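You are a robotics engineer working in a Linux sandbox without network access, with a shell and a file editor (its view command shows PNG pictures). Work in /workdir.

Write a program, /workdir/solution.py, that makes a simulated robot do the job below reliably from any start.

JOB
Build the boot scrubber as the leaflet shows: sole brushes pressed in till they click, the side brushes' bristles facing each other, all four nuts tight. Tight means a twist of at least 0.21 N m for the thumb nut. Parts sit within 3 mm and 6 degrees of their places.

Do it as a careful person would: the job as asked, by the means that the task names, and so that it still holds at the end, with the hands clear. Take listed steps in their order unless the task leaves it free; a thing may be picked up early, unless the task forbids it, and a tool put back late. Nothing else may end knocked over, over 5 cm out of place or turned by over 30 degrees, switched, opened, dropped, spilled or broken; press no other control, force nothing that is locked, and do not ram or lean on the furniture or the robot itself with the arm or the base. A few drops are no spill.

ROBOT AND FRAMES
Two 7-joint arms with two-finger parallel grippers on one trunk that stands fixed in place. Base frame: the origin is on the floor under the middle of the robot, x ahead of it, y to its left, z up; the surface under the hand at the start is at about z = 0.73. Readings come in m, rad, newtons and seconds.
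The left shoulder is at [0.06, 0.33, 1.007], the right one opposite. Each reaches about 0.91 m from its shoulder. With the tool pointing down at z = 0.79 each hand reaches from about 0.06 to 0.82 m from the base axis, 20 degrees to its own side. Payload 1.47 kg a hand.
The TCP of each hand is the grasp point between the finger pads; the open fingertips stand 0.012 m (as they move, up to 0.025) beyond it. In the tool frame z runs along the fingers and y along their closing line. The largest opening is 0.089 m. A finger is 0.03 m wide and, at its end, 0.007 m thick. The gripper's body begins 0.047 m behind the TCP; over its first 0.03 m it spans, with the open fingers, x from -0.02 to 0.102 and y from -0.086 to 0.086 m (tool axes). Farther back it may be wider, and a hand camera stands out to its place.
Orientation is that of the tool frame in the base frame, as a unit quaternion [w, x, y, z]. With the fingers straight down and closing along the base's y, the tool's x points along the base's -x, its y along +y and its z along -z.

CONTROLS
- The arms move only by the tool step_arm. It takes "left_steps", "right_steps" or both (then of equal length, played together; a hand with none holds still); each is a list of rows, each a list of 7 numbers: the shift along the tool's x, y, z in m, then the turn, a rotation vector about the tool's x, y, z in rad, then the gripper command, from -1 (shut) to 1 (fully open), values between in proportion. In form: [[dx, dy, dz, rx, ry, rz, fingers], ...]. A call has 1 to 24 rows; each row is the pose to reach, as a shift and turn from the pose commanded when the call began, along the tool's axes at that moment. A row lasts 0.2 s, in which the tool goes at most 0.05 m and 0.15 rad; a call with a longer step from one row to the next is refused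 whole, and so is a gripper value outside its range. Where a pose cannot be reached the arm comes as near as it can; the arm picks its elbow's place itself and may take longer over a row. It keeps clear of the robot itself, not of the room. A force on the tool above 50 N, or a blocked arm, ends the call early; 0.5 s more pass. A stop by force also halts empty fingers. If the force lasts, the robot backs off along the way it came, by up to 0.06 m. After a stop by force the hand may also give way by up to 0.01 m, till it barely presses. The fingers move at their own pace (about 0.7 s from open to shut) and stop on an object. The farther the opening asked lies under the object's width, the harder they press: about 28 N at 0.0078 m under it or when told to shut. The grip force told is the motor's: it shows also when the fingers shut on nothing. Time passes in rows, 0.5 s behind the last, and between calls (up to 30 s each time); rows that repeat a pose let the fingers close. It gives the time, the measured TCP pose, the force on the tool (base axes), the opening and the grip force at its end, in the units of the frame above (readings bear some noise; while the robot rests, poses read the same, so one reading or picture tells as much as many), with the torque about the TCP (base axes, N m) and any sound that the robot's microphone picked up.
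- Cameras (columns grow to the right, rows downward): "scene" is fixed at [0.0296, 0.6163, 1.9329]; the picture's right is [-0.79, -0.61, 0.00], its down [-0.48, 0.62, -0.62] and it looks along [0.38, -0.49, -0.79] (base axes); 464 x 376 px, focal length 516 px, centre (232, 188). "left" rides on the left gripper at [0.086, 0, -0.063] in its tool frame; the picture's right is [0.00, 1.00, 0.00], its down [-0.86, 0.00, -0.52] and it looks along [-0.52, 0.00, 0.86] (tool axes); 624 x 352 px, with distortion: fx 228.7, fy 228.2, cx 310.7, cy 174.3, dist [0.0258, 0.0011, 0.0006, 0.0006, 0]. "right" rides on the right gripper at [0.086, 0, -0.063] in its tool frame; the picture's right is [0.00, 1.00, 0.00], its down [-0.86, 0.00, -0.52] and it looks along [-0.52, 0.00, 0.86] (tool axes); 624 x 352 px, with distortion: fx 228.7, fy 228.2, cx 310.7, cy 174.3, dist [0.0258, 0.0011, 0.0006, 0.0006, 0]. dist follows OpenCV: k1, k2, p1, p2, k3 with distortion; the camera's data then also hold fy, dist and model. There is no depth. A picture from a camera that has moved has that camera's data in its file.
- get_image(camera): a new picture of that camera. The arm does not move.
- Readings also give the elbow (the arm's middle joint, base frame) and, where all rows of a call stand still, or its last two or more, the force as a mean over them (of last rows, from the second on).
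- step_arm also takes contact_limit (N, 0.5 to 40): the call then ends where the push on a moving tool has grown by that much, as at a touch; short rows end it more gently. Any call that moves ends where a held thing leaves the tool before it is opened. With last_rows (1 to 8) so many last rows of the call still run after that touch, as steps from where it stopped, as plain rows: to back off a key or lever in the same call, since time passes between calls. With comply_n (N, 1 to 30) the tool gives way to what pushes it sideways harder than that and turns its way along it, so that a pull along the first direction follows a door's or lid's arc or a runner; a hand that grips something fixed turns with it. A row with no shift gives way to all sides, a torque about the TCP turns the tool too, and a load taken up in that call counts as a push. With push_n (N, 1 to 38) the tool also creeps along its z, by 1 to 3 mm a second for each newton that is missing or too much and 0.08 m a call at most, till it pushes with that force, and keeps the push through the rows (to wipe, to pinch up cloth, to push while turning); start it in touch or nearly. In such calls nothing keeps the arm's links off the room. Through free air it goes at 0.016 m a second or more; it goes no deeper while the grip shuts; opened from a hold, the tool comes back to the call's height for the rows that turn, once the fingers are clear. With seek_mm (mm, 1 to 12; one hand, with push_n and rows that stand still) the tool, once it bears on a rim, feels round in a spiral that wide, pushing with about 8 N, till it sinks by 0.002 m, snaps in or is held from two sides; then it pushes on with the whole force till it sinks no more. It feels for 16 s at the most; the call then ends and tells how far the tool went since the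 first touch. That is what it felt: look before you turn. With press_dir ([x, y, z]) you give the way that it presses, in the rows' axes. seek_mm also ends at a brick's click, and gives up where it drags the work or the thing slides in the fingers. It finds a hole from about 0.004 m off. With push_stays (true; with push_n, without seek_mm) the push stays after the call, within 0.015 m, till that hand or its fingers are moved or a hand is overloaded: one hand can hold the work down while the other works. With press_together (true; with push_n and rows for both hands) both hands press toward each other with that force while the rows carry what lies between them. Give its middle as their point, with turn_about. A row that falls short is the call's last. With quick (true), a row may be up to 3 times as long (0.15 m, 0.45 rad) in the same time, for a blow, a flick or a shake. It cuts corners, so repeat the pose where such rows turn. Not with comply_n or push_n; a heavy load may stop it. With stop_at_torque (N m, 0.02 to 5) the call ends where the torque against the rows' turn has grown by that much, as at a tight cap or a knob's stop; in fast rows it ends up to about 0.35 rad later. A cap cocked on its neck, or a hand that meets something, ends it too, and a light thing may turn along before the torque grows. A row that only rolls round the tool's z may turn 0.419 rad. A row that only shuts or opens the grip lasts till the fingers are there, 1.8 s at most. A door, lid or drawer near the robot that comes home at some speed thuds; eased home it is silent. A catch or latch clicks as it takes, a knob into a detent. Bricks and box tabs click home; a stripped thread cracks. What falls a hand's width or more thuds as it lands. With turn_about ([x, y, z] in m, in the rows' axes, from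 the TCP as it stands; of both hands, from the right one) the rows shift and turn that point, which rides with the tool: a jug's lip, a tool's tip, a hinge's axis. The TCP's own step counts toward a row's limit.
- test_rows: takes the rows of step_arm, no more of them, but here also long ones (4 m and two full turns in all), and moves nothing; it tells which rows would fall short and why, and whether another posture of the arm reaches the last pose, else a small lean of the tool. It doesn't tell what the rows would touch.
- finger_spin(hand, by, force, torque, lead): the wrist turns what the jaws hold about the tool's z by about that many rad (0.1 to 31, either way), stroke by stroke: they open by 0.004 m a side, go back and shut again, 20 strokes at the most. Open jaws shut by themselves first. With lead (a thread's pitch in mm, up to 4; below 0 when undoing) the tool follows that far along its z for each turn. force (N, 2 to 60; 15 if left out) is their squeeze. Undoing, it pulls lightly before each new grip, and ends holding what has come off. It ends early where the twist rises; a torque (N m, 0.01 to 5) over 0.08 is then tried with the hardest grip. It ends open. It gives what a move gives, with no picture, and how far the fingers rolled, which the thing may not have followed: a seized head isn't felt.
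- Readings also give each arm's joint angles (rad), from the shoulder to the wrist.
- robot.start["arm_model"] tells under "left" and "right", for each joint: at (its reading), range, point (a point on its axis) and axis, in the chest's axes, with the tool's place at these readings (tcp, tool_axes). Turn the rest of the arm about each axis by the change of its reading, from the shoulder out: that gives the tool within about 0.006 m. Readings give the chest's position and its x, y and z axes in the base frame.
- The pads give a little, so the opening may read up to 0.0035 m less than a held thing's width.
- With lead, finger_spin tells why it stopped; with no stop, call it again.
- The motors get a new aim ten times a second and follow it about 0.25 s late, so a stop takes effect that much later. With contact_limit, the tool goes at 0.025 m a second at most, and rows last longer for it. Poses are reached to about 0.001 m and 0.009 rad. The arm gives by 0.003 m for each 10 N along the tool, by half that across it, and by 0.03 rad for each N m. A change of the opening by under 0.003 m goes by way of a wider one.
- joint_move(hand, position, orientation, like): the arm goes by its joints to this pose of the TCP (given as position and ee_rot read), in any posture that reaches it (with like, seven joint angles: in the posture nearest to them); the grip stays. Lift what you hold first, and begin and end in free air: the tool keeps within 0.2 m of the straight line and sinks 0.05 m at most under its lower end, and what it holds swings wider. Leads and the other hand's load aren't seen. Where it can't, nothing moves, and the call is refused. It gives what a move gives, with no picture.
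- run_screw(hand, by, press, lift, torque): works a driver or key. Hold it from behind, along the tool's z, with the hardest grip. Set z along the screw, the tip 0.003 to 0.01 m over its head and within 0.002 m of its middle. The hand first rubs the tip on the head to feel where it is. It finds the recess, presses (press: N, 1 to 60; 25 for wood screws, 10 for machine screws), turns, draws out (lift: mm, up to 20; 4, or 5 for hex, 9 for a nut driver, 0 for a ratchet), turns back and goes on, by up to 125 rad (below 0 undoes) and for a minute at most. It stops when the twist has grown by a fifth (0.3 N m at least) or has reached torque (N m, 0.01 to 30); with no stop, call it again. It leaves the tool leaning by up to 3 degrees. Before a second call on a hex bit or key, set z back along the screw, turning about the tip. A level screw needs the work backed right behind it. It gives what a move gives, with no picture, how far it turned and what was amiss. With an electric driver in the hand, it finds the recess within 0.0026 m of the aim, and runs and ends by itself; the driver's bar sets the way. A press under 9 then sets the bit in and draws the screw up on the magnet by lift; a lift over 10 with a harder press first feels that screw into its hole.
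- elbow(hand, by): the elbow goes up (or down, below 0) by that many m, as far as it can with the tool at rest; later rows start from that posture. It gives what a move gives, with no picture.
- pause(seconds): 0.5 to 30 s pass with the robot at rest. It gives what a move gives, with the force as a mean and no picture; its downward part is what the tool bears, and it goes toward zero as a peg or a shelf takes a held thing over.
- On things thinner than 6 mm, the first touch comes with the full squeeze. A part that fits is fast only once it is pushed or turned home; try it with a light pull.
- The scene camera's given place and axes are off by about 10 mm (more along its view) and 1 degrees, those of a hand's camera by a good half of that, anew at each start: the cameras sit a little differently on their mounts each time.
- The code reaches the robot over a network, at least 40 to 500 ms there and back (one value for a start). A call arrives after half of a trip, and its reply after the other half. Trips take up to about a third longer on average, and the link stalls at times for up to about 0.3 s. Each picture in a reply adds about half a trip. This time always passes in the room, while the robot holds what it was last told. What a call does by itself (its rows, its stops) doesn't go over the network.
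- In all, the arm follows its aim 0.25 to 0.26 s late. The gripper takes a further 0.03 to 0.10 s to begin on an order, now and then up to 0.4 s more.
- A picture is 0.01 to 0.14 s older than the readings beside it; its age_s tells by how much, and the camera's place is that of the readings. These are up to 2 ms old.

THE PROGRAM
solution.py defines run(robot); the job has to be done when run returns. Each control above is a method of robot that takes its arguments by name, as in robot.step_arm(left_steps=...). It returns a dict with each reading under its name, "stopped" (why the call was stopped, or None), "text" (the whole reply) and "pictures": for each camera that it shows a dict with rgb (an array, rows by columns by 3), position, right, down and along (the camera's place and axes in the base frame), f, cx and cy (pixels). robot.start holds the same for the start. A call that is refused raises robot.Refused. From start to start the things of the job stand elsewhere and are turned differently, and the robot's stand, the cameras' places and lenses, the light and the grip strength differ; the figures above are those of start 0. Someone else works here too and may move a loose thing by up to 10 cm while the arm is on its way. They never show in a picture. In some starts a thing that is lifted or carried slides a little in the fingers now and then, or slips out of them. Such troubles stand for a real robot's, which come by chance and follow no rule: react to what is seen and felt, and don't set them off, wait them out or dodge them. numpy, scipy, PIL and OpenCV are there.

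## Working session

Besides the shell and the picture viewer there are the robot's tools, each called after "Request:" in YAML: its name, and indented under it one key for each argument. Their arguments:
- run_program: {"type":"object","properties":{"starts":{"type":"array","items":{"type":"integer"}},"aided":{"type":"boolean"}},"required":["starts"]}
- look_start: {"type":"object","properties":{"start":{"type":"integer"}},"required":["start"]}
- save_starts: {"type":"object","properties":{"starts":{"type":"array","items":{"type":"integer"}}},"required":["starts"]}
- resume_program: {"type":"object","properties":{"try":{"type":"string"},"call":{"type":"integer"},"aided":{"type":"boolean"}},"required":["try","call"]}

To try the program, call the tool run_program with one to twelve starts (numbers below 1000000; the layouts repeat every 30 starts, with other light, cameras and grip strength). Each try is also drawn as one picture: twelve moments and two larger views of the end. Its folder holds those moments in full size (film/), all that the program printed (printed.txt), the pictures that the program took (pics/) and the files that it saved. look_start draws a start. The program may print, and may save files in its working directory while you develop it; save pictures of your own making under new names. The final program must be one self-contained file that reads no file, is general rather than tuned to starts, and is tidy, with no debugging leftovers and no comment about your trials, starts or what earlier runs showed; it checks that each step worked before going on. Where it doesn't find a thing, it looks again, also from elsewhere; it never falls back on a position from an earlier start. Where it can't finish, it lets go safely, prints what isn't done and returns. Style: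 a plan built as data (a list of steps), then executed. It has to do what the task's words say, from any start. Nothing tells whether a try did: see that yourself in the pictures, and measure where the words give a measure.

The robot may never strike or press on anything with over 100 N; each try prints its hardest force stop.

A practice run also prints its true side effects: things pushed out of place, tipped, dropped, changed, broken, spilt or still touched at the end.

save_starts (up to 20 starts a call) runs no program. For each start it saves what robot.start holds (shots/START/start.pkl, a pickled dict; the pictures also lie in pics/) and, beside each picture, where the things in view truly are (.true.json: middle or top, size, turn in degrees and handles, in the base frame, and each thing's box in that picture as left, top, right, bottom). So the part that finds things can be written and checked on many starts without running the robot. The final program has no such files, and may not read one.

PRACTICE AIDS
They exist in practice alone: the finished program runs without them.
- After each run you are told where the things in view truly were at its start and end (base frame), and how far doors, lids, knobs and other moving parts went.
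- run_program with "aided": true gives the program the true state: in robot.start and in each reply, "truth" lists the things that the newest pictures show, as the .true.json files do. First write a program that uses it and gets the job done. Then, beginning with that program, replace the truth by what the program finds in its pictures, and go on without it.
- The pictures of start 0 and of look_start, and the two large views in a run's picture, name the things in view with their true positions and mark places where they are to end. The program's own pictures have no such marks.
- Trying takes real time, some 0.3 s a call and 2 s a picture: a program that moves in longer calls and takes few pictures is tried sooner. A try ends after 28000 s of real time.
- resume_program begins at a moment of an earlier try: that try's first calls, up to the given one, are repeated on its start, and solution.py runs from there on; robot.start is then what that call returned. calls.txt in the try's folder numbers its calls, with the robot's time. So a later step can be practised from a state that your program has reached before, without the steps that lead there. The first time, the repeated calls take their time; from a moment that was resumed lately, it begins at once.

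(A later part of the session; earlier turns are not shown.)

```bash
cd /workdir; cat src/s3_arm.py
```

```text
# --------------------------------------------------------------------------------- the arms

CLICKS = {'snap', 'click'}


class Chain:
    """The kinematics of one arm, which is kept with its elbow straight up as far as may be."""

    SWIVEL = 2  # the joint that takes the elbow aside

    def __init__(self, model, chest):
        self.home, self.limits = np.array(model['at']), np.array(model['range'])
        self.points, self.axes = carry(chest, model['point']), unit(np.array(model['axis']) @ chest[:3, :3].T)
        self.tool = chest @ pose(model['tcp'], Rotation.from_matrix(np.transpose(model['tool_axes'])).as_matrix())
        self.shoulder = self.points[0]

    def forward(self, angles):
        """The tool's pose, and a point on each joint's axis with its direction."""
        rotation, shift, points, axes = np.eye(3), np.zeros(3), [], []
        for point, axis, change in zip(self.points, self.axes, angles - self.home):
            points.append(rotation @ point + shift)
            axes.append(rotation @ axis)
            rotation = rotation @ turn(axis * change)
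            shift = points[-1] - rotation @ point
        return pose(shift, rotation) @ self.tool, np.array(points), np.array(axes)

    def forearm(self, angles):
        """Points from the elbow to the wrist."""
        _, joints, _ = self.forward(angles)
        return np.linspace(joints[3], joints[5], 9)

    def wrist(self, target):
        flange = carry(target, -0.247 * Z)
        outward = flange - self.shoulder
        return flange - 0.076 * unit(outward - target[:3, 2] * (outward @ target[:3, 2]))

    def stretch(self, target):
        return length(self.wrist(target) - self.shoulder)

    def room(self, angles):
        return np.minimum(angles - self.limits[:, 0], self.limits[:, 1] - angles).min()

    def approach(self, angles, target, may_swivel):
        """The posture in which the least motion of the joints brings the tool to a pose, or None."""
        for _ in range(40):
            frame, points, axes = self.forward(angles)
            error = np.r_[target[:3, 3] - frame[:3, 3], 0.3 * turn_of(target[:3, :3] @ frame[:3, :3].T)]
            if length(error) < 2e-4:
                return angles
            jacobian = np.r_[np.cross(axes, frame[:3, 3] - points).T, 0.3 * axes.T]
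            jacobian[:, self.SWIVEL] *= may_swivel
            step = jacobian.T @ np.linalg.solve(jacobian @ jacobian.T + 1e-4 * np.eye(6), error)
            angles = angles + step * min(1, 0.5 / np.abs(step[:6]).max())
        return None

    def solve(self, target, margin=0.04):
        """Joint angles for a pose of the tool, or None if it is out of comfortable reach."""
        if not 0.13 < self.stretch(target) < 0.642:
            return None
        outward = self.wrist(target) - self.shoulder
        bearing = np.arctan2(outward[1], outward[0]) * self.axes[0, 2]
        angles = self.approach(np.array([bearing, 0.2, 0, 1.9, 0, 1.0, 0]), target, may_swivel=False)
        if angles is None:
            return None
        angles[6] = (angles[6] + np.pi) % (2 * np.pi) - np.pi
        return angles if self.room(angles) > margin and angles[3] > 0.6 and angles[5] > 0.15 else None


class Arm:
    """One arm with its gripper and camera. `aim` is the commanded pose, `pose` the measured one."""

    def __init__(self, robot, name):
        start = robot.start
        self.robot, self.name, self.side = robot, name, 1 if name == 'left' else -1
        self.chain = Chain(start['arm_model'][name], pose(start['chest position'], np.transpose(start['chest axes'])))
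        self.mount, self.bias, self.gain = CAMERA.copy(), np.zeros(6), np.ones(3, np.float32)
        self.rest = pose([0.30, self.side * 0.36, 1.22], downward(self.side * np.pi / 2))
        self.opening, self.sounds = OPEN, set()
        self.held, self.move = None, None  # the part in the tool's frame, and the move that took it
        self.read(start)
        self.aim = self.pose.copy()

    def read(self, reply):
        w, x, y, z = reply[self.name + '_ee_rot']
        self.pose = pose(reply[self.name + '_position'], Rotation.from_quat([x, y, z, w]).as_matrix())
        self.force = np.array(reply[self.name + '_contact_force'])
        self.torque = np.array(reply[self.name + '_ft_torque'])
        self.angles = np.array(reply[self.name + '_joint angles'])
        self.gap = reply[self.name + '_finger_gap']

    def call(self, control, **arguments):
        """Runs a control and returns why it was stopped, or ''."""
        try:
            reply = getattr(self.robot, control)(**arguments)
        except self.robot.Refused as refusal:
            raise Refusal(f'{control} was refused: {refusal}')
        self.read(reply)
        self.sounds |= {word for line in reply['text'].splitlines() if line.startswith('heard')
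                        for word in line.replace(',', ' ').split()}
        stopped = reply['stopped'] or ''
        if 'left the tool' in stopped:
            self.aim = self.pose.copy()
            raise Setback(f'the part slipped from the {self.name} hand')
        return stopped

    def rows(self, targets, **options):
        steps = [inverse(self.aim) @ target for target in targets]
        grip = float(np.clip(2 * self.opening / OPEN - 1, -1, 1))
        rows = [[*step[:3, 3].tolist(), *turn_of(step).tolist(), grip] for step in steps]
        return self.call('step_arm', **{self.name + '_steps': rows}, **options)

    def line(self, target, step=0.03, settle=0, touch=None):
        """Moves straight to a pose. With `touch` it stops at that force; tells whether it arrived."""
        start, move = self.aim, inverse(self.aim) @ target
        count = int(np.ceil(max(min(length(move[:3, 3]) / step, 24 - settle), length(turn_of(move)) / 0.12, 1)))
        targets = [between(start, target, (k + 1) / count) for k in range(count)] + [target] * settle
        stopped = self.rows(targets, **({'contact_limit': touch} if touch else {}))
        if not stopped:
            self.aim = target
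        elif "on the row's line" in stopped:
            way = target[:3, 3] - start[:3, 3]
            share = (self.pose[:3, 3] - start[:3, 3]) @ way / max(way @ way, 1e-12)
            self.aim = between(start, target, np.clip(share, 0, 1))
        else:
            self.aim = self.pose.copy()
            if not touch:
                raise Setback(f'the {self.name} arm was stopped: {stopped}')
        return not stopped

    def follow(self, targets, touch):
        """Passes through a list of poses, unless it meets something with that force. Tells whether it arrived."""
        for first in range(0, len(targets), 24):
            stretch = targets[first:first + 24]
            stopped = self.rows(stretch, contact_limit=touch)
            self.aim = self.pose.copy() if stopped else stretch[-1]
            if stopped:
                return False
            if length(self.pose[:3, 3] - self.aim[:3, 3]) > 0.006 or length(turn_of(inverse(self.pose) @ self.aim)) > 0.06:
                raise Setback(f'the {self.name} hand fell short on its way')
        return True

    def sink(self, depth):
        """Goes gently down till it touches, by `depth` at most."""
        count = int(np.ceil(max(depth, 0.001) / 0.03))
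        for _ in range(count):
            if not self.line(shifted(self.aim, -depth / count * Z), step=0.00125, touch=3):
                return

    def swing(self, target, angles):
        """Goes to a pose by the joints. Tells whether the robot found a way there."""
        x, y, z, w = Rotation.from_matrix(target[:3, :3]).as_quat().tolist()
        try:
            stopped = self.call('joint_move', hand=self.name, position=target[:3, 3].tolist(),
                                orientation=[w, x, y, z], like=angles.tolist())
        except Refusal:
            return False
        self.aim = self.pose.copy() if stopped else target
        if stopped:
            raise Setback(f'the {self.name} arm was stopped: {stopped}')
        return True

    def raise_elbow(self):
        if abs(self.angles[Chain.SWIVEL]) > 0.25:
            with contextlib.suppress(Refusal):
                self.call('elbow', hand=self.name, by=0.2)

    def grip(self, opening):
        self.opening = min(opening, OPEN)
        if self.rows([self.aim]):
            self.aim = self.pose.copy()

    def exact(self, target):
        """The aim that brings the tool to a nearby pose, given how it lags behind its present aim."""
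        lag = np.r_[self.aim[:3, 3] - self.pose[:3, 3], turn_of(self.aim[:3, :3] @ self.pose[:3, :3].T)]
        return twisted(target, np.clip(lag, -0.003, 0.003), target[:3, 3])

    def press(self, force, seek=None):
        """Pushes straight down; with `seek` it first feels round for a hole that many mm away."""
        self.rows([self.aim] * 3, push_n=force, press_dir=(-self.aim[2, :3]).tolist(),
                  **({'seek_mm': seek} if seek else {}))
        self.aim = self.pose.copy()

    def is_empty(self):
        return self.gap < 0.003

    def holds_squarely(self):
        return -0.0045 < self.gap - self.move.grasp.width < 0.002

    def has_clicked(self):
        return bool(self.sounds & CLICKS)

    def height_over(self, goal):
        return (self.pose @ self.held.pose)[2, 3] - goal[2, 3]

    def tool_for(self, goal, height):
        """The tool's pose that holds the part at some height over a goal."""
        return shifted(goal, height * Z) @ inverse(self.held.pose)

    def solids(self):
        """The hand and the arm's links, where they stand now."""
        _, joints, _ = self.chain.forward(self.angles)
        links = [beam(a, b, unit(np.cross(b - a, Z + 0.01)), 0.11, 0.11) for a, b in (joints[[0, 3]], joints[[3, 5]])]
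        return (fingers(self.gap) + HAND).at(self.pose) + bundle(links)

    def load(self):
        return self.held.solids.at(self.pose) if self.held else Solids()

    def outline(self):
        """Points on the hand and on what it holds, in the tool's frame."""
        points = [HAND_SKIN, finger_skin(self.gap)[::3]]
        return np.concatenate(points + ([carry(self.held.pose, self.held.kind.skin[::2])] if self.held else []))
```

```bash
cd /workdir; cat src/s4_parts.py
```

```text
# ------------------------------------------------------------------------ finding the parts

def is_red(rgb):
    red, green, _, total = channels(rgb)
    return ramp((red - green) / total, 0.16, 0.22) * ramp(red, 95, 125)


def is_brown(rgb):
    red, green, _, total = channels(rgb)
    return ramp((red - green) / total, 0.04, 0.08) * ramp(green, 75, 55) * ramp(red, 135, 110)


def is_black(rgb):
    red, green, blue, total = channels(rgb)
    return ramp(total, 200, 140) * ramp(np.abs(red - blue) / total, 0.12, 0.07) * ramp((green - red) / total, 0.07, 0.04)


def is_wood(rgb):
    return ramp(rgb[..., 0] - rgb[..., 2], 20, 120)


def is_white(rgb):
    red, _, blue, total = channels(rgb)
    return ramp(rgb.min(-1), 110, 150) * ramp(np.abs(red - blue) / total, 0.09, 0.05)


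def is_steel(rgb):
    total = channels(rgb)[3]
    return ramp(total, 240, 300) * ramp(np.ptp(rgb, axis=-1) / total, 0.07, 0.04)


@dataclass(eq=False)
class Sign:
    """A patch of colour that gives a part away, and the ways in which the part may rest there."""
    kind: Kind
    test: object
    patch: Solids
    spot: tuple
    height: float
    rests: list
    least: float


def rests(rolls, turns):
    return [turn(2 * np.pi * k / turns * Z) @ turn(np.radians(roll) * X) for roll in rolls for k in range(turns)]


def strip(half_length, half_width):
    return box(span(half_length), span(half_width), span(1))


SIGNS = [
    Sign(SOLE, is_brown, strip(0.057, 0.016), (0, 0, 0.029), 0.028, rests([0], 1) + rests([90], 2), 0.3),
    Sign(SIDE, is_black, strip(0.085, 0.012), (0, 0.025, 0.02), 0.025, rests([0, 90], 2), 0.15),
    Sign(SIDE, is_wood, strip(0.095, 0.013), (0, 0, 0.04), 0.04, rests([0], 2), 0.1),
    Sign(BAR, is_white, strip(0.07, 0.003), (0, 0, 0.047), 0.047, rests([0], 1), 0.2),
    Sign(BAR, is_white, strip(0.07, 0.003), (0, 0, 0.047), 0.034, rests([35, 58], 2), 0.2),
    Sign(BAR, is_steel, strip(0.07, 0.024), (0, 0, 0.024), 0.008, rests([90], 1) + rests([68], 2), 0.3),
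    Sign(SLEEVE, is_white, cylinder(0.01, span(1)), (0, 0, 0.045), 0.045, rests([0], 1), 0.25),
    Sign(SLEEVE, is_white, strip(0.0225, 0.007), (0, 0, 0.0225), 0.016, [turn(np.pi / 2 * Y)], 0.25),
    Sign(NUT, is_red, cylinder(0.013, span(1)), (0, 0, 0.0105), 0.012, rests([0, 180], 1) + rests([25], 6) + rests([65, 90], 10), 0.15)]
PERCHES = (0.0, 0.02, 0.04, 0.06, 0.08, 0.1)  # how far above the floor a part may have come to rest
# How else a long part may lie: off the middle of its sign, with one end up, or leaning to one side.
MISHAPS = ([pose(shift * X) for shift in span(0.018)] + [spin(pitch * Y) for pitch in span(0.12) + span(0.3)]
           + [spin(roll * X) for roll in span(0.4)])
ON_FLOOR = stiffness_of([0.01, 0.01, 1e-6, 1e-6, 1e-6, 0.1])


@dataclass(eq=False)
class Part:
    kind: Kind
    pose: np.ndarray
    score: float = 0.0

    @property
    def middle(self):
        return carry(self.pose, self.kind.middle)

    @property
    def solids(self):
        return self.kind.solids.at(self.pose)

    @property
    def tilt(self):
        return angle(self.pose[:3, 2], Z)

    @property
    def is_toppled(self):
        return self.tilt > 0.9

    def refit(self, views, stiffness, reaches, others):
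        kind = self.kind
        frame, score, _ = fit(views, kind.lying_edges if self.is_toppled else kind.edges, self.pose, kind.middle,
                              stiffness, reaches, kind.solids, others.near(self.middle, 0.2))
        return Part(kind, frame, score * (0.75 + 0.25 * bristles_shown(frame, views)) if kind is SIDE else score)


def bristles_shown(frame, views):
    """How well the pictures show black where a side brush in this pose has its bristles."""
    points, shares = carry(frame, np.linspace([-0.07, 0.03, 0.02], [0.07, 0.03, 0.02], 15)), []
    for view in views:
        pixels, seen = view.project(points)
        seen &= ~(view.blockers + SIDE_BLOCK.at(frame)).hide(view.camera[:3, 3], points)
        shares.extend(is_black(view.colours(pixels[None]))[0][seen])
    return ramp(np.mean(shares), 0, 0.4) if shares else 0.5


def bluntness(view, bar, height):
    """How widely the picture smears the long edge at some height of a bar that lies flat."""
    across = np.linspace(-0.004, 0.004, 33)
    points = carry(bar.pose, [[[x, 0.003 * np.sign(bar.pose[2, 1]), height + z] for z in across]
                              for x in np.linspace(-0.06, 0.06, 60)])
    pixels, seen = view.project(points)
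    seen = seen.all(1) & ~view.blockers.hide(view.camera[:3, 3], points[:, 0])
    change = np.abs(np.diff(view.colours(pixels), axis=1)).sum(2)[seen] ** 2
    return np.median(change.sum(1) / change.max(1)) if seen.any() else np.nan


def floor_height(station, points):
    local = carry(inverse(station), points)
    height = np.full(local.shape[:-1], TABLE)
    for (xs, ys), level in ((BOARD_SPAN, BOARD), (PLATE_SPAN, PLATE)):
        height[(local[..., 0] > xs[0]) & (local[..., 0] < xs[1]) & (np.abs(local[..., 1]) < ys[1])] = level
    return height


def best_views(views, point, count):
    """The nearest pictures that show a point."""
    showing = [view for view in views if view.project(point[None])[1][0]
               and not view.blockers.hide(view.camera[:3, 3], point[None])[0]]
    return sorted(showing, key=lambda view: length(view.camera[:3, 3] - point))[:count]


def likelihood(points, clues):
    """How likely a part is at some points, given the places where those of its kind were last."""
    distance = np.min([length((points - clue)[..., :2]) for clue in clues], 0) if clues else 0
    return 1 - 0.3 * ramp(distance, 0.12, 0.2)


def spots_of(sign, views, station, perch, clues):
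    """Frames under the places where the sign shows best, if it stands on a perch of some height."""
    pitch, reach = 0.002, sign.patch.halves[0, 0] + 0.014
    grid = level_grid(np.eye(4), (-0.29, 0.4), span(0.62), 0, ZOOM * pitch)
    points = carry(station, grid)
    points[..., 2] = floor_height(station, points) + perch + sign.height
    yaws = [0.0] if sign.patch.rounds[0] else np.arange(36) * np.pi / 36
    inner, outer = sign.patch, sign.patch.grown(0.008)
    share = np.prod(inner.halves[0, :2]) / np.prod(outer.halves[0, :2])
    score, frame = best_match(consensus(views, points, sign.test), grid, {
        yaw: (stencil(inner, yaw, reach, pitch) - stencil(outer, yaw, reach, pitch)) / (1 - share) for yaw in yaws})
    cells = finer(grid)
    score *= likelihood(carry(station, cells), clues) ** 2
    for _ in range(sign.kind.count + 6):
        if score.max() < sign.least:
            break
        found = frame(peak(score))
        yield shifted(station @ found, (floor_height(np.eye(4), found[:3, 3]) + perch) * Z)
        score[outer.at(found).grown(0.004).distance(cells.reshape(-1, 3)).reshape(score.shape) < 0] = 0


def identify(sign, spot, views, station, others):
    """The part in that pose which explains the pictures of a spot best."""
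    kind, views = sign.kind, best_views(views, carry(spot, sign.height * Z), 6)
    if not views:
        return Part(kind, spot)
    loose = stiffness_of([0.002, 0.002, 0.001] + [0.1 if kind.is_round else 0.02] * 3)

    def tried(rest, change=np.eye(4)):
        frame = spot @ change @ pose(rotation=rest) @ pose(-np.array(sign.spot))
        guess = Part(kind, shifted(frame, (spot[2, 3] - carry(frame, kind.skin)[:, 2].min()) * Z))
        return guess.refit(views, loose, (0.008, 0.005, 0.003), others), rest

    guesses = []
    for rest in sign.rests:
        guesses.append(tried(rest))
        if kind.is_round and guesses[-1][0].score > 0.75:
            break
    guesses.sort(key=lambda guess: -guess[0].score)
    if guesses[0][0].score < 0.15:
        return guesses[0][0]
    if not kind.is_round and guesses[0][0].score < 0.7:
        guesses += [tried(rest, change) for _, rest in guesses[:2] for change in MISHAPS]
        guesses.sort(key=lambda guess: -guess[0].score)
    best = max((guess.refit(views, loose, (0.005, 0.003, 0.003, 0.002, 0.0015), others) for guess, _ in guesses[:3]),
               key=lambda guess: guess.score)
    return settled(best, views, station, others)


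def settled(part, views, station, others):
    """The part laid squarely on its floor, unless the pictures show that it leans or rests on something."""
    if part.kind is NUT and part.tilt < 0.16 and part.pose[2, 3] < floor_height(station, part.middle) - 0.0028:
        # Its knob is too low to be standing on the boss.
        part = Part(NUT, part.pose @ pose(0.021 * Z, turn(np.pi * Y))).refit(views, ON_FLOOR, (0.002,), others)
    kind, up = part.kind, part.pose[:3, 2]
    if kind.is_round:
        across = unit(np.cross(Z, up)) if abs(up[2]) < 0.995 else station[:3, 1]
        across = unit(across - up * (across @ up))
        part = Part(kind, pose(part.pose[:3, 3], np.c_[np.cross(across, up), across, up]), part.score)
    top = max((sign * axis for axis in part.pose[:3, :3].T for sign in (1, -1)), key=lambda axis: axis[2])
    level = twisted(part.pose, np.r_[0, 0, 0, angle(top, Z) * unit(np.cross(top, Z))], part.middle)
    points = carry(level, kind.skin)
    gap = (points[:, 2] - floor_height(station, points)).min()
    if angle(top, Z) > (0.16 if kind.is_round else 0.06) or gap > 0.004:
        return part
    level = Part(kind, shifted(level, -gap * (gap > -0.004) * Z)).refit(views, ON_FLOOR, (0.003, 0.002, 0.0015), others)
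    return level if level.score > part.score - 0.1 else part


def confirmed(part, views, station, others):
    """A part seen earlier, fitted afresh to new pictures."""
    views = best_views(views, part.middle, 6)
    if not views:
        return Part(part.kind, part.pose)
    loose = stiffness_of([0.002, 0.002, 0.001, 0.02, 0.02, 0.02])
    return settled(part.refit(views, loose, (0.004, 0.003, 0.002, 0.0015), others), views, station, others)


def overlap(first, second):
    points = np.r_[carry(second.pose, second.kind.skin), second.solids.frames[:, :3, 3]]
    return clearance(first.solids, points) < -0.003 or length(first.middle - second.middle) < 0.012


def find_parts(kind, count, views, station, others, clues=()):
    """Up to `count` parts of a kind that are not among the `others`, the best seen first."""
    found = []
    spots = ((sign, spot) for perch in PERCHES for sign in SIGNS if sign.kind is kind
             for spot in spots_of(sign, views, station, perch, clues))
    for sign, spot in spots if count else ():
        taken = others + bundle(part.solids for part in found if part.score > 0.6)
        if clearance(taken, carry(spot, [0.8 * sign.height * Z])) > 0:
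            part = identify(sign, spot, views, station, others)
            part.score *= likelihood(part.middle, clues)
            rivals = [other for other in found if overlap(other, part)]
            is_clear = np.mean(others.distance(carry(part.pose, kind.skin)) < -0.001) < 0.04
            if is_clear and part.score > max([0.4] + [rival.score for rival in rivals]):
                found = [other for other in found if other not in rivals] + [part]
        if sum(part.score > 0.6 for part in found) >= count:
            break
    return sorted(found, key=lambda part: -part.score)[:count]


def leaflet_frame(x, y, yaw):
    return pose([x, y, TABLE], turn(yaw * Z) @ turn(LEAFLET_LEAN * Y))


def find_leaflet(views, station):
    """The leaflet that stands behind the base, from the white margins of its foot and sides."""
    def margins(out):
        half = LEAFLET_WIDTH / 2
        return ([[0, y, -out] for y in np.linspace(-half, half, 14)[1:-1]]
                + [[0, y, z] for y in span(half + out) for z in np.linspace(0.02, 0.2, 8)])

    frames = np.array([station @ leaflet_frame(*place) for place in itertools.product(
        np.arange(0.17, 0.25, 0.008), np.arange(-0.08, 0.081, 0.008), np.arange(-0.24, 0.25, 0.03))])
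    points = np.array(margins(-0.006) + margins(0.006)) @ frames[:, :3, :3].swapaxes(1, 2) + frames[:, None, :3, 3]
    score = 0
    for view in views:
        pixels, seen = view.project(points)
        inside, outside = np.split(ramp(view.colours(pixels).min(-1), 90, 150), 2, axis=1)
        score = score + ((inside - outside) * np.logical_and(*np.split(seen, 2, axis=1))).sum(1)
    return LEAFLET.at(frames[score.argmax()])
```

```bash
cd /workdir; cat src/s5_plan.py
```

```text
# --------------------------------------------------------------------------------- the plan

@dataclass(eq=False)
class Step:
    text: str
    kind: Kind
    seat: np.ndarray    # the part's final pose in the station's frame
    rise: float         # how far above that it meets the walls or the studs
    past: float         # how far above it, at most, the part is past every rim on which it could catch
    proud: float = 0.0  # how far above it the part is let go, to be screwed down


def seat_at(x, y, height, yaw=0.0):
    return pose([x, y, PLATE + height], turn(yaw * Z))


def corner(x, y):
    return ('far ' if x > 0 else 'near ') + ('left' if y > 0 else 'right')


PLAN = (
    [Step(f'sole brush in the {name} pocket', SOLE, seat_at(POCKETS[index], 0, 0, np.pi / 2), 0.008, 0.005)
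     for name, index in (('far', 2), ('near', 0), ('middle', 1))]
    + [Step(f'mud bar in the {name} slot', BAR, seat_at(x, 0, 0, np.pi / 2), 0.020, 0.015)
       for name, x in zip(('near', 'far'), SLOTS)]
    + [Step(f'sleeve on the {corner(x, y)} stud', SLEEVE, seat_at(x, y, 0), 0.099, 0.07) for x, y in STUDS]
    + [Step(f'{name} side brush on its studs', SIDE, seat_at(0, y, 0.045, yaw), 0.054, 0.03)
       for name, y, yaw in (('left', 0.092, np.pi), ('right', -0.092, 0.0))]
    + [Step(f'thumb nut tight on the {corner(x, y)} stud', NUT, seat_at(x, y, 0.085), 0.014, 0.0115, 0.008)
       for x, y in STUDS])


# ----------------------------------------------------------------------------------- grasps

@dataclass(eq=False)
class Grasp:
    tool: np.ndarray  # in the part's frame
    width: float
    pitch: float
    cost: float
    is_straight: bool


def grasps_of(kind, width, height, depths, offsets, pitches, yaws=(0.0,), rolls=(0.0,)):
    """Ways to pinch a part at some height over its middle, the fingertips reaching `depth` past that point."""
    grasps = []
    for depth, offset, pitch, yaw, roll in itertools.product(depths, offsets, pitches, yaws, rolls):
        along, aside = (0, offset) if kind.is_round else (offset, 0)
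        tool = (pose(kind.middle, turn(roll * X)) @ pose([along, 0, height], downward(yaw, pitch))
                @ pose([aside, 0, depth - fingertip(width)]))
        cost = 100 * (depths[0] - depth) + (60 if kind.is_round else 20) * abs(offset) + 2 * abs(pitch)
        if kind.solids.distance(carry(tool, HAND_SKIN)).min() > 0.004:
            grasps.append(Grasp(tool, width, pitch, cost + 0.1 * (pitch < 0), pitch == 0 and aside == 0))
    return sorted(grasps, key=lambda grasp: grasp.cost)


def either_way(*values):
    return [0.0] + [sign * value for value in values for sign in (1, -1)]


GRASPS = {
    SOLE: grasps_of(SOLE, 0.036, -0.008, (0.008, 0.003), either_way(0.006, 0.012, 0.025), either_way(0.15, 0.3)),
    BAR: grasps_of(BAR, 0.006, 0.012, (0.010, 0.001), either_way(0.02), either_way(0.2, 0.4)),
    SLEEVE: grasps_of(SLEEVE, 0.02, 0.0165, (0.007, 0.003), either_way(0.008), either_way(0.25, 0.5, 0.8, 1.0, 1.5)),
    SIDE: grasps_of(SIDE, 0.051, 0.008, (0.010, 0.004), either_way(0.02, 0.04), either_way(0.2), (0.0, np.pi)),
    NUT: grasps_of(NUT, 0.029, 0.0025, (0.0065, 0.004), either_way(0.008),
                   either_way(0.3, 0.6, 0.8, 1.0, 1.25, 1.5, 1.85))}
GRASPS[NUT] += grasps_of(NUT, 0.029, 0.0025, (0.0,), either_way(0.008, 0.011), either_way(2.5, 2.65)[1:])
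# For the long parts when they have toppled over.
SIDEWAYS = {
    SOLE: grasps_of(SOLE, 0.04, 0.008, (0.008,), either_way(0.04), (0.0,), (0.0, np.pi), [np.pi / 2]),
    BAR: grasps_of(BAR, 0.048, 0.0, (0.0017, 0.0), either_way(0.04, 0.052), (0.0,), (0.0, np.pi), [np.pi / 2]),
    SIDE: grasps_of(SIDE, 0.04, -0.004, (0.008,), either_way(0.04), (0.0,), (0.0, np.pi), span(np.pi / 2))}
# Shut fingers just over a sole brush's bristles.
PRESS = Grasp(pose((0.046 + fingertip(0.0)) * Z, downward(0.0)), 0.0, 0.0, 0.0, True)
LOOK_BACK = 0.07


def alike(kind, frame):
    """The poses in which the part fills the same place."""
    count = 12 if kind.is_round else 1 if kind is SIDE else 2
    frames = [frame @ spin(2 * np.pi * k / count * Z) for k in range(count)]
    if kind is SLEEVE and abs(frame[2, 2]) < 0.7:
        frames += [each @ pose(2 * kind.middle, turn(np.pi * Y)) for each in frames]
    return frames


def attitude_of(part):
    """The way a part is set down when it is only to be moved: upright, or on its side as it lies."""
    if not part.is_toppled:
        return np.eye(3)
    return turn(np.pi / 2 * (Y if part.kind.is_round else X * np.sign(part.pose[2, 1])))


def grasps_for(part):
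    return SIDEWAYS[part.kind] if part.is_toppled and not part.kind.is_round else GRASPS[part.kind]


def set_down(place, grasp):
    """The poses in which a part may be let go at a place. A nut may lean there, since it topples onto its boss."""
    lean = np.clip(grasp.pitch, -1.05, 1.05) - grasp.pitch
    if place.kind is not NUT or place.is_toppled or not lean:
        return alike(place.kind, place.pose)
    lowest = min(carry(spin(lean * Y), NUT.skin)[:, 2].min(),
                 carry(spin(lean * Y) @ grasp.tool, finger_skin(grasp.width))[:, 2].min() - 0.002)
    return [frame @ shifted(spin(lean * Y), -lowest * Z) for frame in alike(NUT, place.pose)]


@dataclass(eq=False)
class Move:
    """An arm takes a part with a grasp and brings it to a place."""
    arm: Arm
    part: Part
    hold: np.ndarray  # the part's pose, among those alike, to which the grasp refers
    grasp: Grasp
    opening: float
    place: Part
    goal: np.ndarray  # the part's pose when it is let go
    is_final: bool
    cost: float
    onward: object = None  # the other arm's move, if that takes the part over in the air


class Planner:
    """Chooses the part, the arm and the grasp for a step, by way of a free spot if need be."""

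    def __init__(self, arms, station, fixed, loose, shunned):
        self.arms, self.station, self.fixed, self.loose = arms, station, fixed, loose
        self.floors, self.shunned, self.known = FLOORS.at(station), shunned, {}

    def obstacles(self, without=None):
        return self.fixed + TRUNK + bundle(part.solids for part in self.loose if part is not without)

    def stance(self, arm, tool, width, obstacles, away, rooms):
        """The cost of gripping at a pose and the room to leave beside each finger, or None.

        The hand must also be able to draw back by the shift `away`.
        """
        stretches = [arm.chain.stretch(frame) for frame in (tool, shifted(tool, away))]
        if min(stretches) < 0.14 or max(stretches) > 0.64 or tool[2, 2] > -0.45:
            return None
        if any(length(carry(tool, -0.2 * Z)[:2] - other.rest[:2, 3]) < 0.15 for other in self.arms if other is not arm):
            return None
        obstacles, shut = obstacles.near(tool[:3, 3], 0.32), carry(tool, finger_skin(width))
        body = carry(tool, HAND_SKIN)
        if clearance(self.floors, np.r_[shut, body]) < 0.0012:
            return None
        close = obstacles.near(tool[:3, 3], 0.13)
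        free = min(clearance(obstacles, body) - 0.002, clearance(close, shut))
        if free < 0.0015:
            return None
        best = None
        for room in rooms:
            opened = carry(tool, finger_skin(min(width + 2 * room, OPEN)))
            left = min(free, clearance(close, opened), clearance(self.floors, opened) + 0.006)
            if len(rooms) > 1:
                left = min(left, room)
            if best and left <= best[0]:
                continue
            best = left, room
            if left >= 0.008:
                break
        if best[0] < 0.0015 or clearance(obstacles, body + away) < 0.0035:
            return None
        for frame in (tool, shifted(tool, away)):
            angles = arm.chain.solve(frame, 0.12)
            if angles is None or clearance(self.fixed, arm.chain.forearm(angles)) < 0.06:
                return None
        strain = ramp(max(stretches), 0.58, 0.64) + ramp(min(stretches), 0.22, 0.14)
        mishaps = sum(other is arm and length(frame[:3, 3] - tool[:3, 3]) < 0.02
                      and length(turn_of(inverse(frame) @ tool)) < 0.7 for other, frame in self.shunned)
        return 2 * ramp(best[0], 0.008, 0.0015) ** 2 + 0.5 * strain + mishaps ** 2, best[1]

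    def best_stance(self, arm, grasp, frames, obstacles, away, rooms):
        """The cheapest stance among like poses of a part: its cost, its room and that pose."""
        def outlook(frame):
            tool = frame @ grasp.tool
            return 0.15 * (1 + tool[:2, 0] @ unit(self.station[:2, 3] - tool[:2, 3] + 1e-6))

        best = None
        for frame in sorted(frames, key=outlook):
            if best and outlook(frame) >= best[0]:
                break
            tool = frame @ grasp.tool
            shift = -LOOK_BACK * tool[:3, 2] if away is None else away
            stance = self.stance(arm, tool, grasp.width, obstacles, shift, rooms)
            if stance and (not best or stance[0] + outlook(frame) < best[0]):
                best = stance[0] + outlook(frame), stance[1], frame
        return best

    def taking(self, arm, grasp, part, lifted):
        key = arm, grasp, part
            self.known[key] = self.best_stance(arm, grasp, alike(part.kind, part.pose), self.obstacles(lifted),
                                               None, (0.012, 0.008, 0.0055, 0.004, 0.003))

    def leaving(self, arm, grasp, place, rise, lifted):
        key = arm, grasp, place, rise
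            self.known[key] = self.best_stance(arm, grasp, set_down(place, grasp), self.obstacles(lifted),
                                               (rise + 0.014) * Z, (0.003,))

    def move(self, part, place, rise, is_final, lifted, limit=np.inf):
        """The cheapest way to bring a part to a place in one go, or None."""
        best = None
        for grasp, arm in itertools.product(grasps_for(part), self.arms):
            if grasp.cost + 0.2 >= limit:
                break
            if is_final and part.kind is NUT and not grasp.is_straight:
                continue
            if max(length(thing.middle[:2] - arm.chain.shoulder[:2]) for thing in (part, place)) > 0.85:
                continue
            start = self.taking(arm, grasp, part, lifted)
            end = start and grasp.cost + start[0] < limit and self.leaving(arm, grasp, place, rise, lifted)
            if end and grasp.cost + start[0] + end[0] < limit:
                limit = grasp.cost + start[0] + end[0]
                best = Move(arm, part, start[2], grasp, grasp.width + 2 * start[1], place, end[2], is_final, limit)
        return best

    def meeting(self, giver, first, taker, second):
        """A pose in the air at which one arm can take a part from the other, or None."""
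        reaching = carry(second.tool, np.r_[HAND_SKIN, finger_skin(second.width + 0.024)])
        if clearance((HAND + fingers(first.width + 0.01)).at(first.tool), reaching) < 0.016:
            return None
        down, across = unit(first.tool[:3, 2] + second.tool[:3, 2]), unit(first.tool[:3, 2] - second.tool[:3, 2])
        level = np.c_[giver.side * X, -giver.side * Y, -Z] @ np.array([np.cross(across, down), across, down])
        for y, x, yaw in itertools.product(either_way(0.1), (0.5, 0.42, 0.58), either_way(0.4, 0.8)):
            frame = pose([x, y, STUD_TOP + 0.09], turn(yaw * Z) @ level) @ pose(-first.tool[:3, 3])
            if all(self.stance(arm, frame @ grasp.tool, grasp.width, self.obstacles().grown(0.015),
                               -LOOK_BACK * (frame @ grasp.tool)[:3, 2], (0.012,))
                   for arm, grasp in ((giver, first), (taker, second))):
                return frame
        return None

    def relay(self, part, seat, rise):
        """A way to right a toppled part, by handing it from one arm to the other; or None."""
        pairs = itertools.product(SIDEWAYS.get(part.kind, []), GRASPS[part.kind], itertools.permutations(self.arms))
        for first, second, (giver, taker) in sorted(pairs, key=lambda pair: pair[0].cost + pair[1].cost):
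            start = self.taking(giver, first, part, part)
            end = start and self.leaving(taker, second, seat, rise, part)
            frame = self.meeting(giver, first, taker, second) if end else None
            if frame is not None:
                place = Part(part.kind, frame)
                onward = Move(taker, place, frame, second, second.width + 0.024, seat, end[2], True, 0.0)
                return Move(giver, part, start[2], first, first.width + 2 * start[1], place, frame, False, 0.0, onward)
        return None

    def free_spots(self, kind, attitude=np.eye(3)):
        """Places on the board for a part, those that both arms reach well coming first."""
        obstacles, spots = self.obstacles(), []
        lying = pose(rotation=attitude) @ pose(-kind.middle)
        lying = shifted(lying, -carry(lying, kind.skin)[:, 2].min() * Z)
        yaws = np.pi / 2 * np.arange(4 if kind is SIDE or attitude[2, 2] < 0.5 else 1 if kind.is_round else 2)
        for x, y, yaw in itertools.product((-0.176, -0.13, -0.07, 0.0, 0.07), np.arange(-0.39, 0.4, 0.03), yaws):
            frame = self.station @ pose([x, y, BOARD], turn(yaw * Z)) @ lying
            points = carry(frame, kind.skin[::3])
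            rim = points + 0.008 * unit((points - carry(frame, kind.middle)) * [1, 1, 0])
            if (floor_height(self.station, rim) == BOARD).all():
                room = clearance(obstacles.near(frame[:3, 3], 0.16), points)
                if room > 0.012:
                    reach = [length(frame[:2, 3] - arm.chain.shoulder[:2]) for arm in self.arms]
                    cost = max(reach) + 0.3 * ramp(room, 0.05, 0.012) + 0.3 * ramp(min(reach), 0.33, 0.23)
                    spots.append((cost, Part(kind, frame)))
        return [spot for _, spot in sorted(spots, key=lambda entry: entry[0])[:30]]

    def make_room(self, parts):
        """Shifts one of the parts just as it lies, or else one of their neighbours, to a free spot."""
        def nearness(other):
            return min(clearance(part.solids, carry(other.pose, other.kind.skin)) for part in parts)

        for part in sorted(self.loose, key=nearness)[:len(parts) + 3]:
            for spot in self.free_spots(part.kind, attitude_of(part)):
                move = self.move(part, spot, 0.0, False, part)
                if move:
                    return move
        return None

    def shelter(self, arm):
        """A free spot for the part that an arm holds, and the part's pose when it is let go there."""
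        source = arm.move.part
        for attitude in (np.eye(3), attitude_of(source)):
            for spot in sorted(self.free_spots(source.kind, attitude), key=lambda spot: length(spot.middle - arm.pose[:3, 3])):
                stance = self.leaving(arm, arm.move.grasp, spot, 0.0, None)
                if stance:
                    return spot, stance[2]
        return source, arm.move.hold

    def handiest(self, part, grasp):
        """The arm that is best placed to work on a fitted part, and the part's pose to which the grasp refers."""
        stances = [(stance[0], arm, stance[2]) for arm in self.arms
                   for stance in [self.leaving(arm, grasp, part, LOOK_BACK, None)] if stance]
        if not stances:
            raise Setback(f'no hand can get at the {part.kind.name}')
        return min(stances, key=lambda stance: stance[0])[1:]

    def choose(self, step):
        parts = [part for part in self.loose if part.kind is step.kind]
        if not parts:
            raise Setback(f'no loose {step.kind.name} is in sight')
        seat, rise, best = Part(step.kind, shifted(self.station @ step.seat, step.proud * Z)), step.rise - step.proud, None
        for part in parts:
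            best = self.move(part, seat, rise, True, part, best.cost if best else np.inf) or best
        limit = best.cost - 1.5 if best else np.inf
        for spot, part in itertools.product(self.free_spots(step.kind) if limit > 1.5 else [], parts):
            move = self.move(part, spot, 0.0, False, part, limit)
            onward = move and self.move(spot, seat, rise, True, None, limit - move.cost)
            if onward:
                best, limit = move, move.cost + onward.cost - 0.5
        for part in parts:
            best = best or self.relay(part, seat, rise)
        best = best or self.make_room(parts)
        if not best:
            raise Setback(f'no hand can get at a {step.kind.name}')
        return best
```

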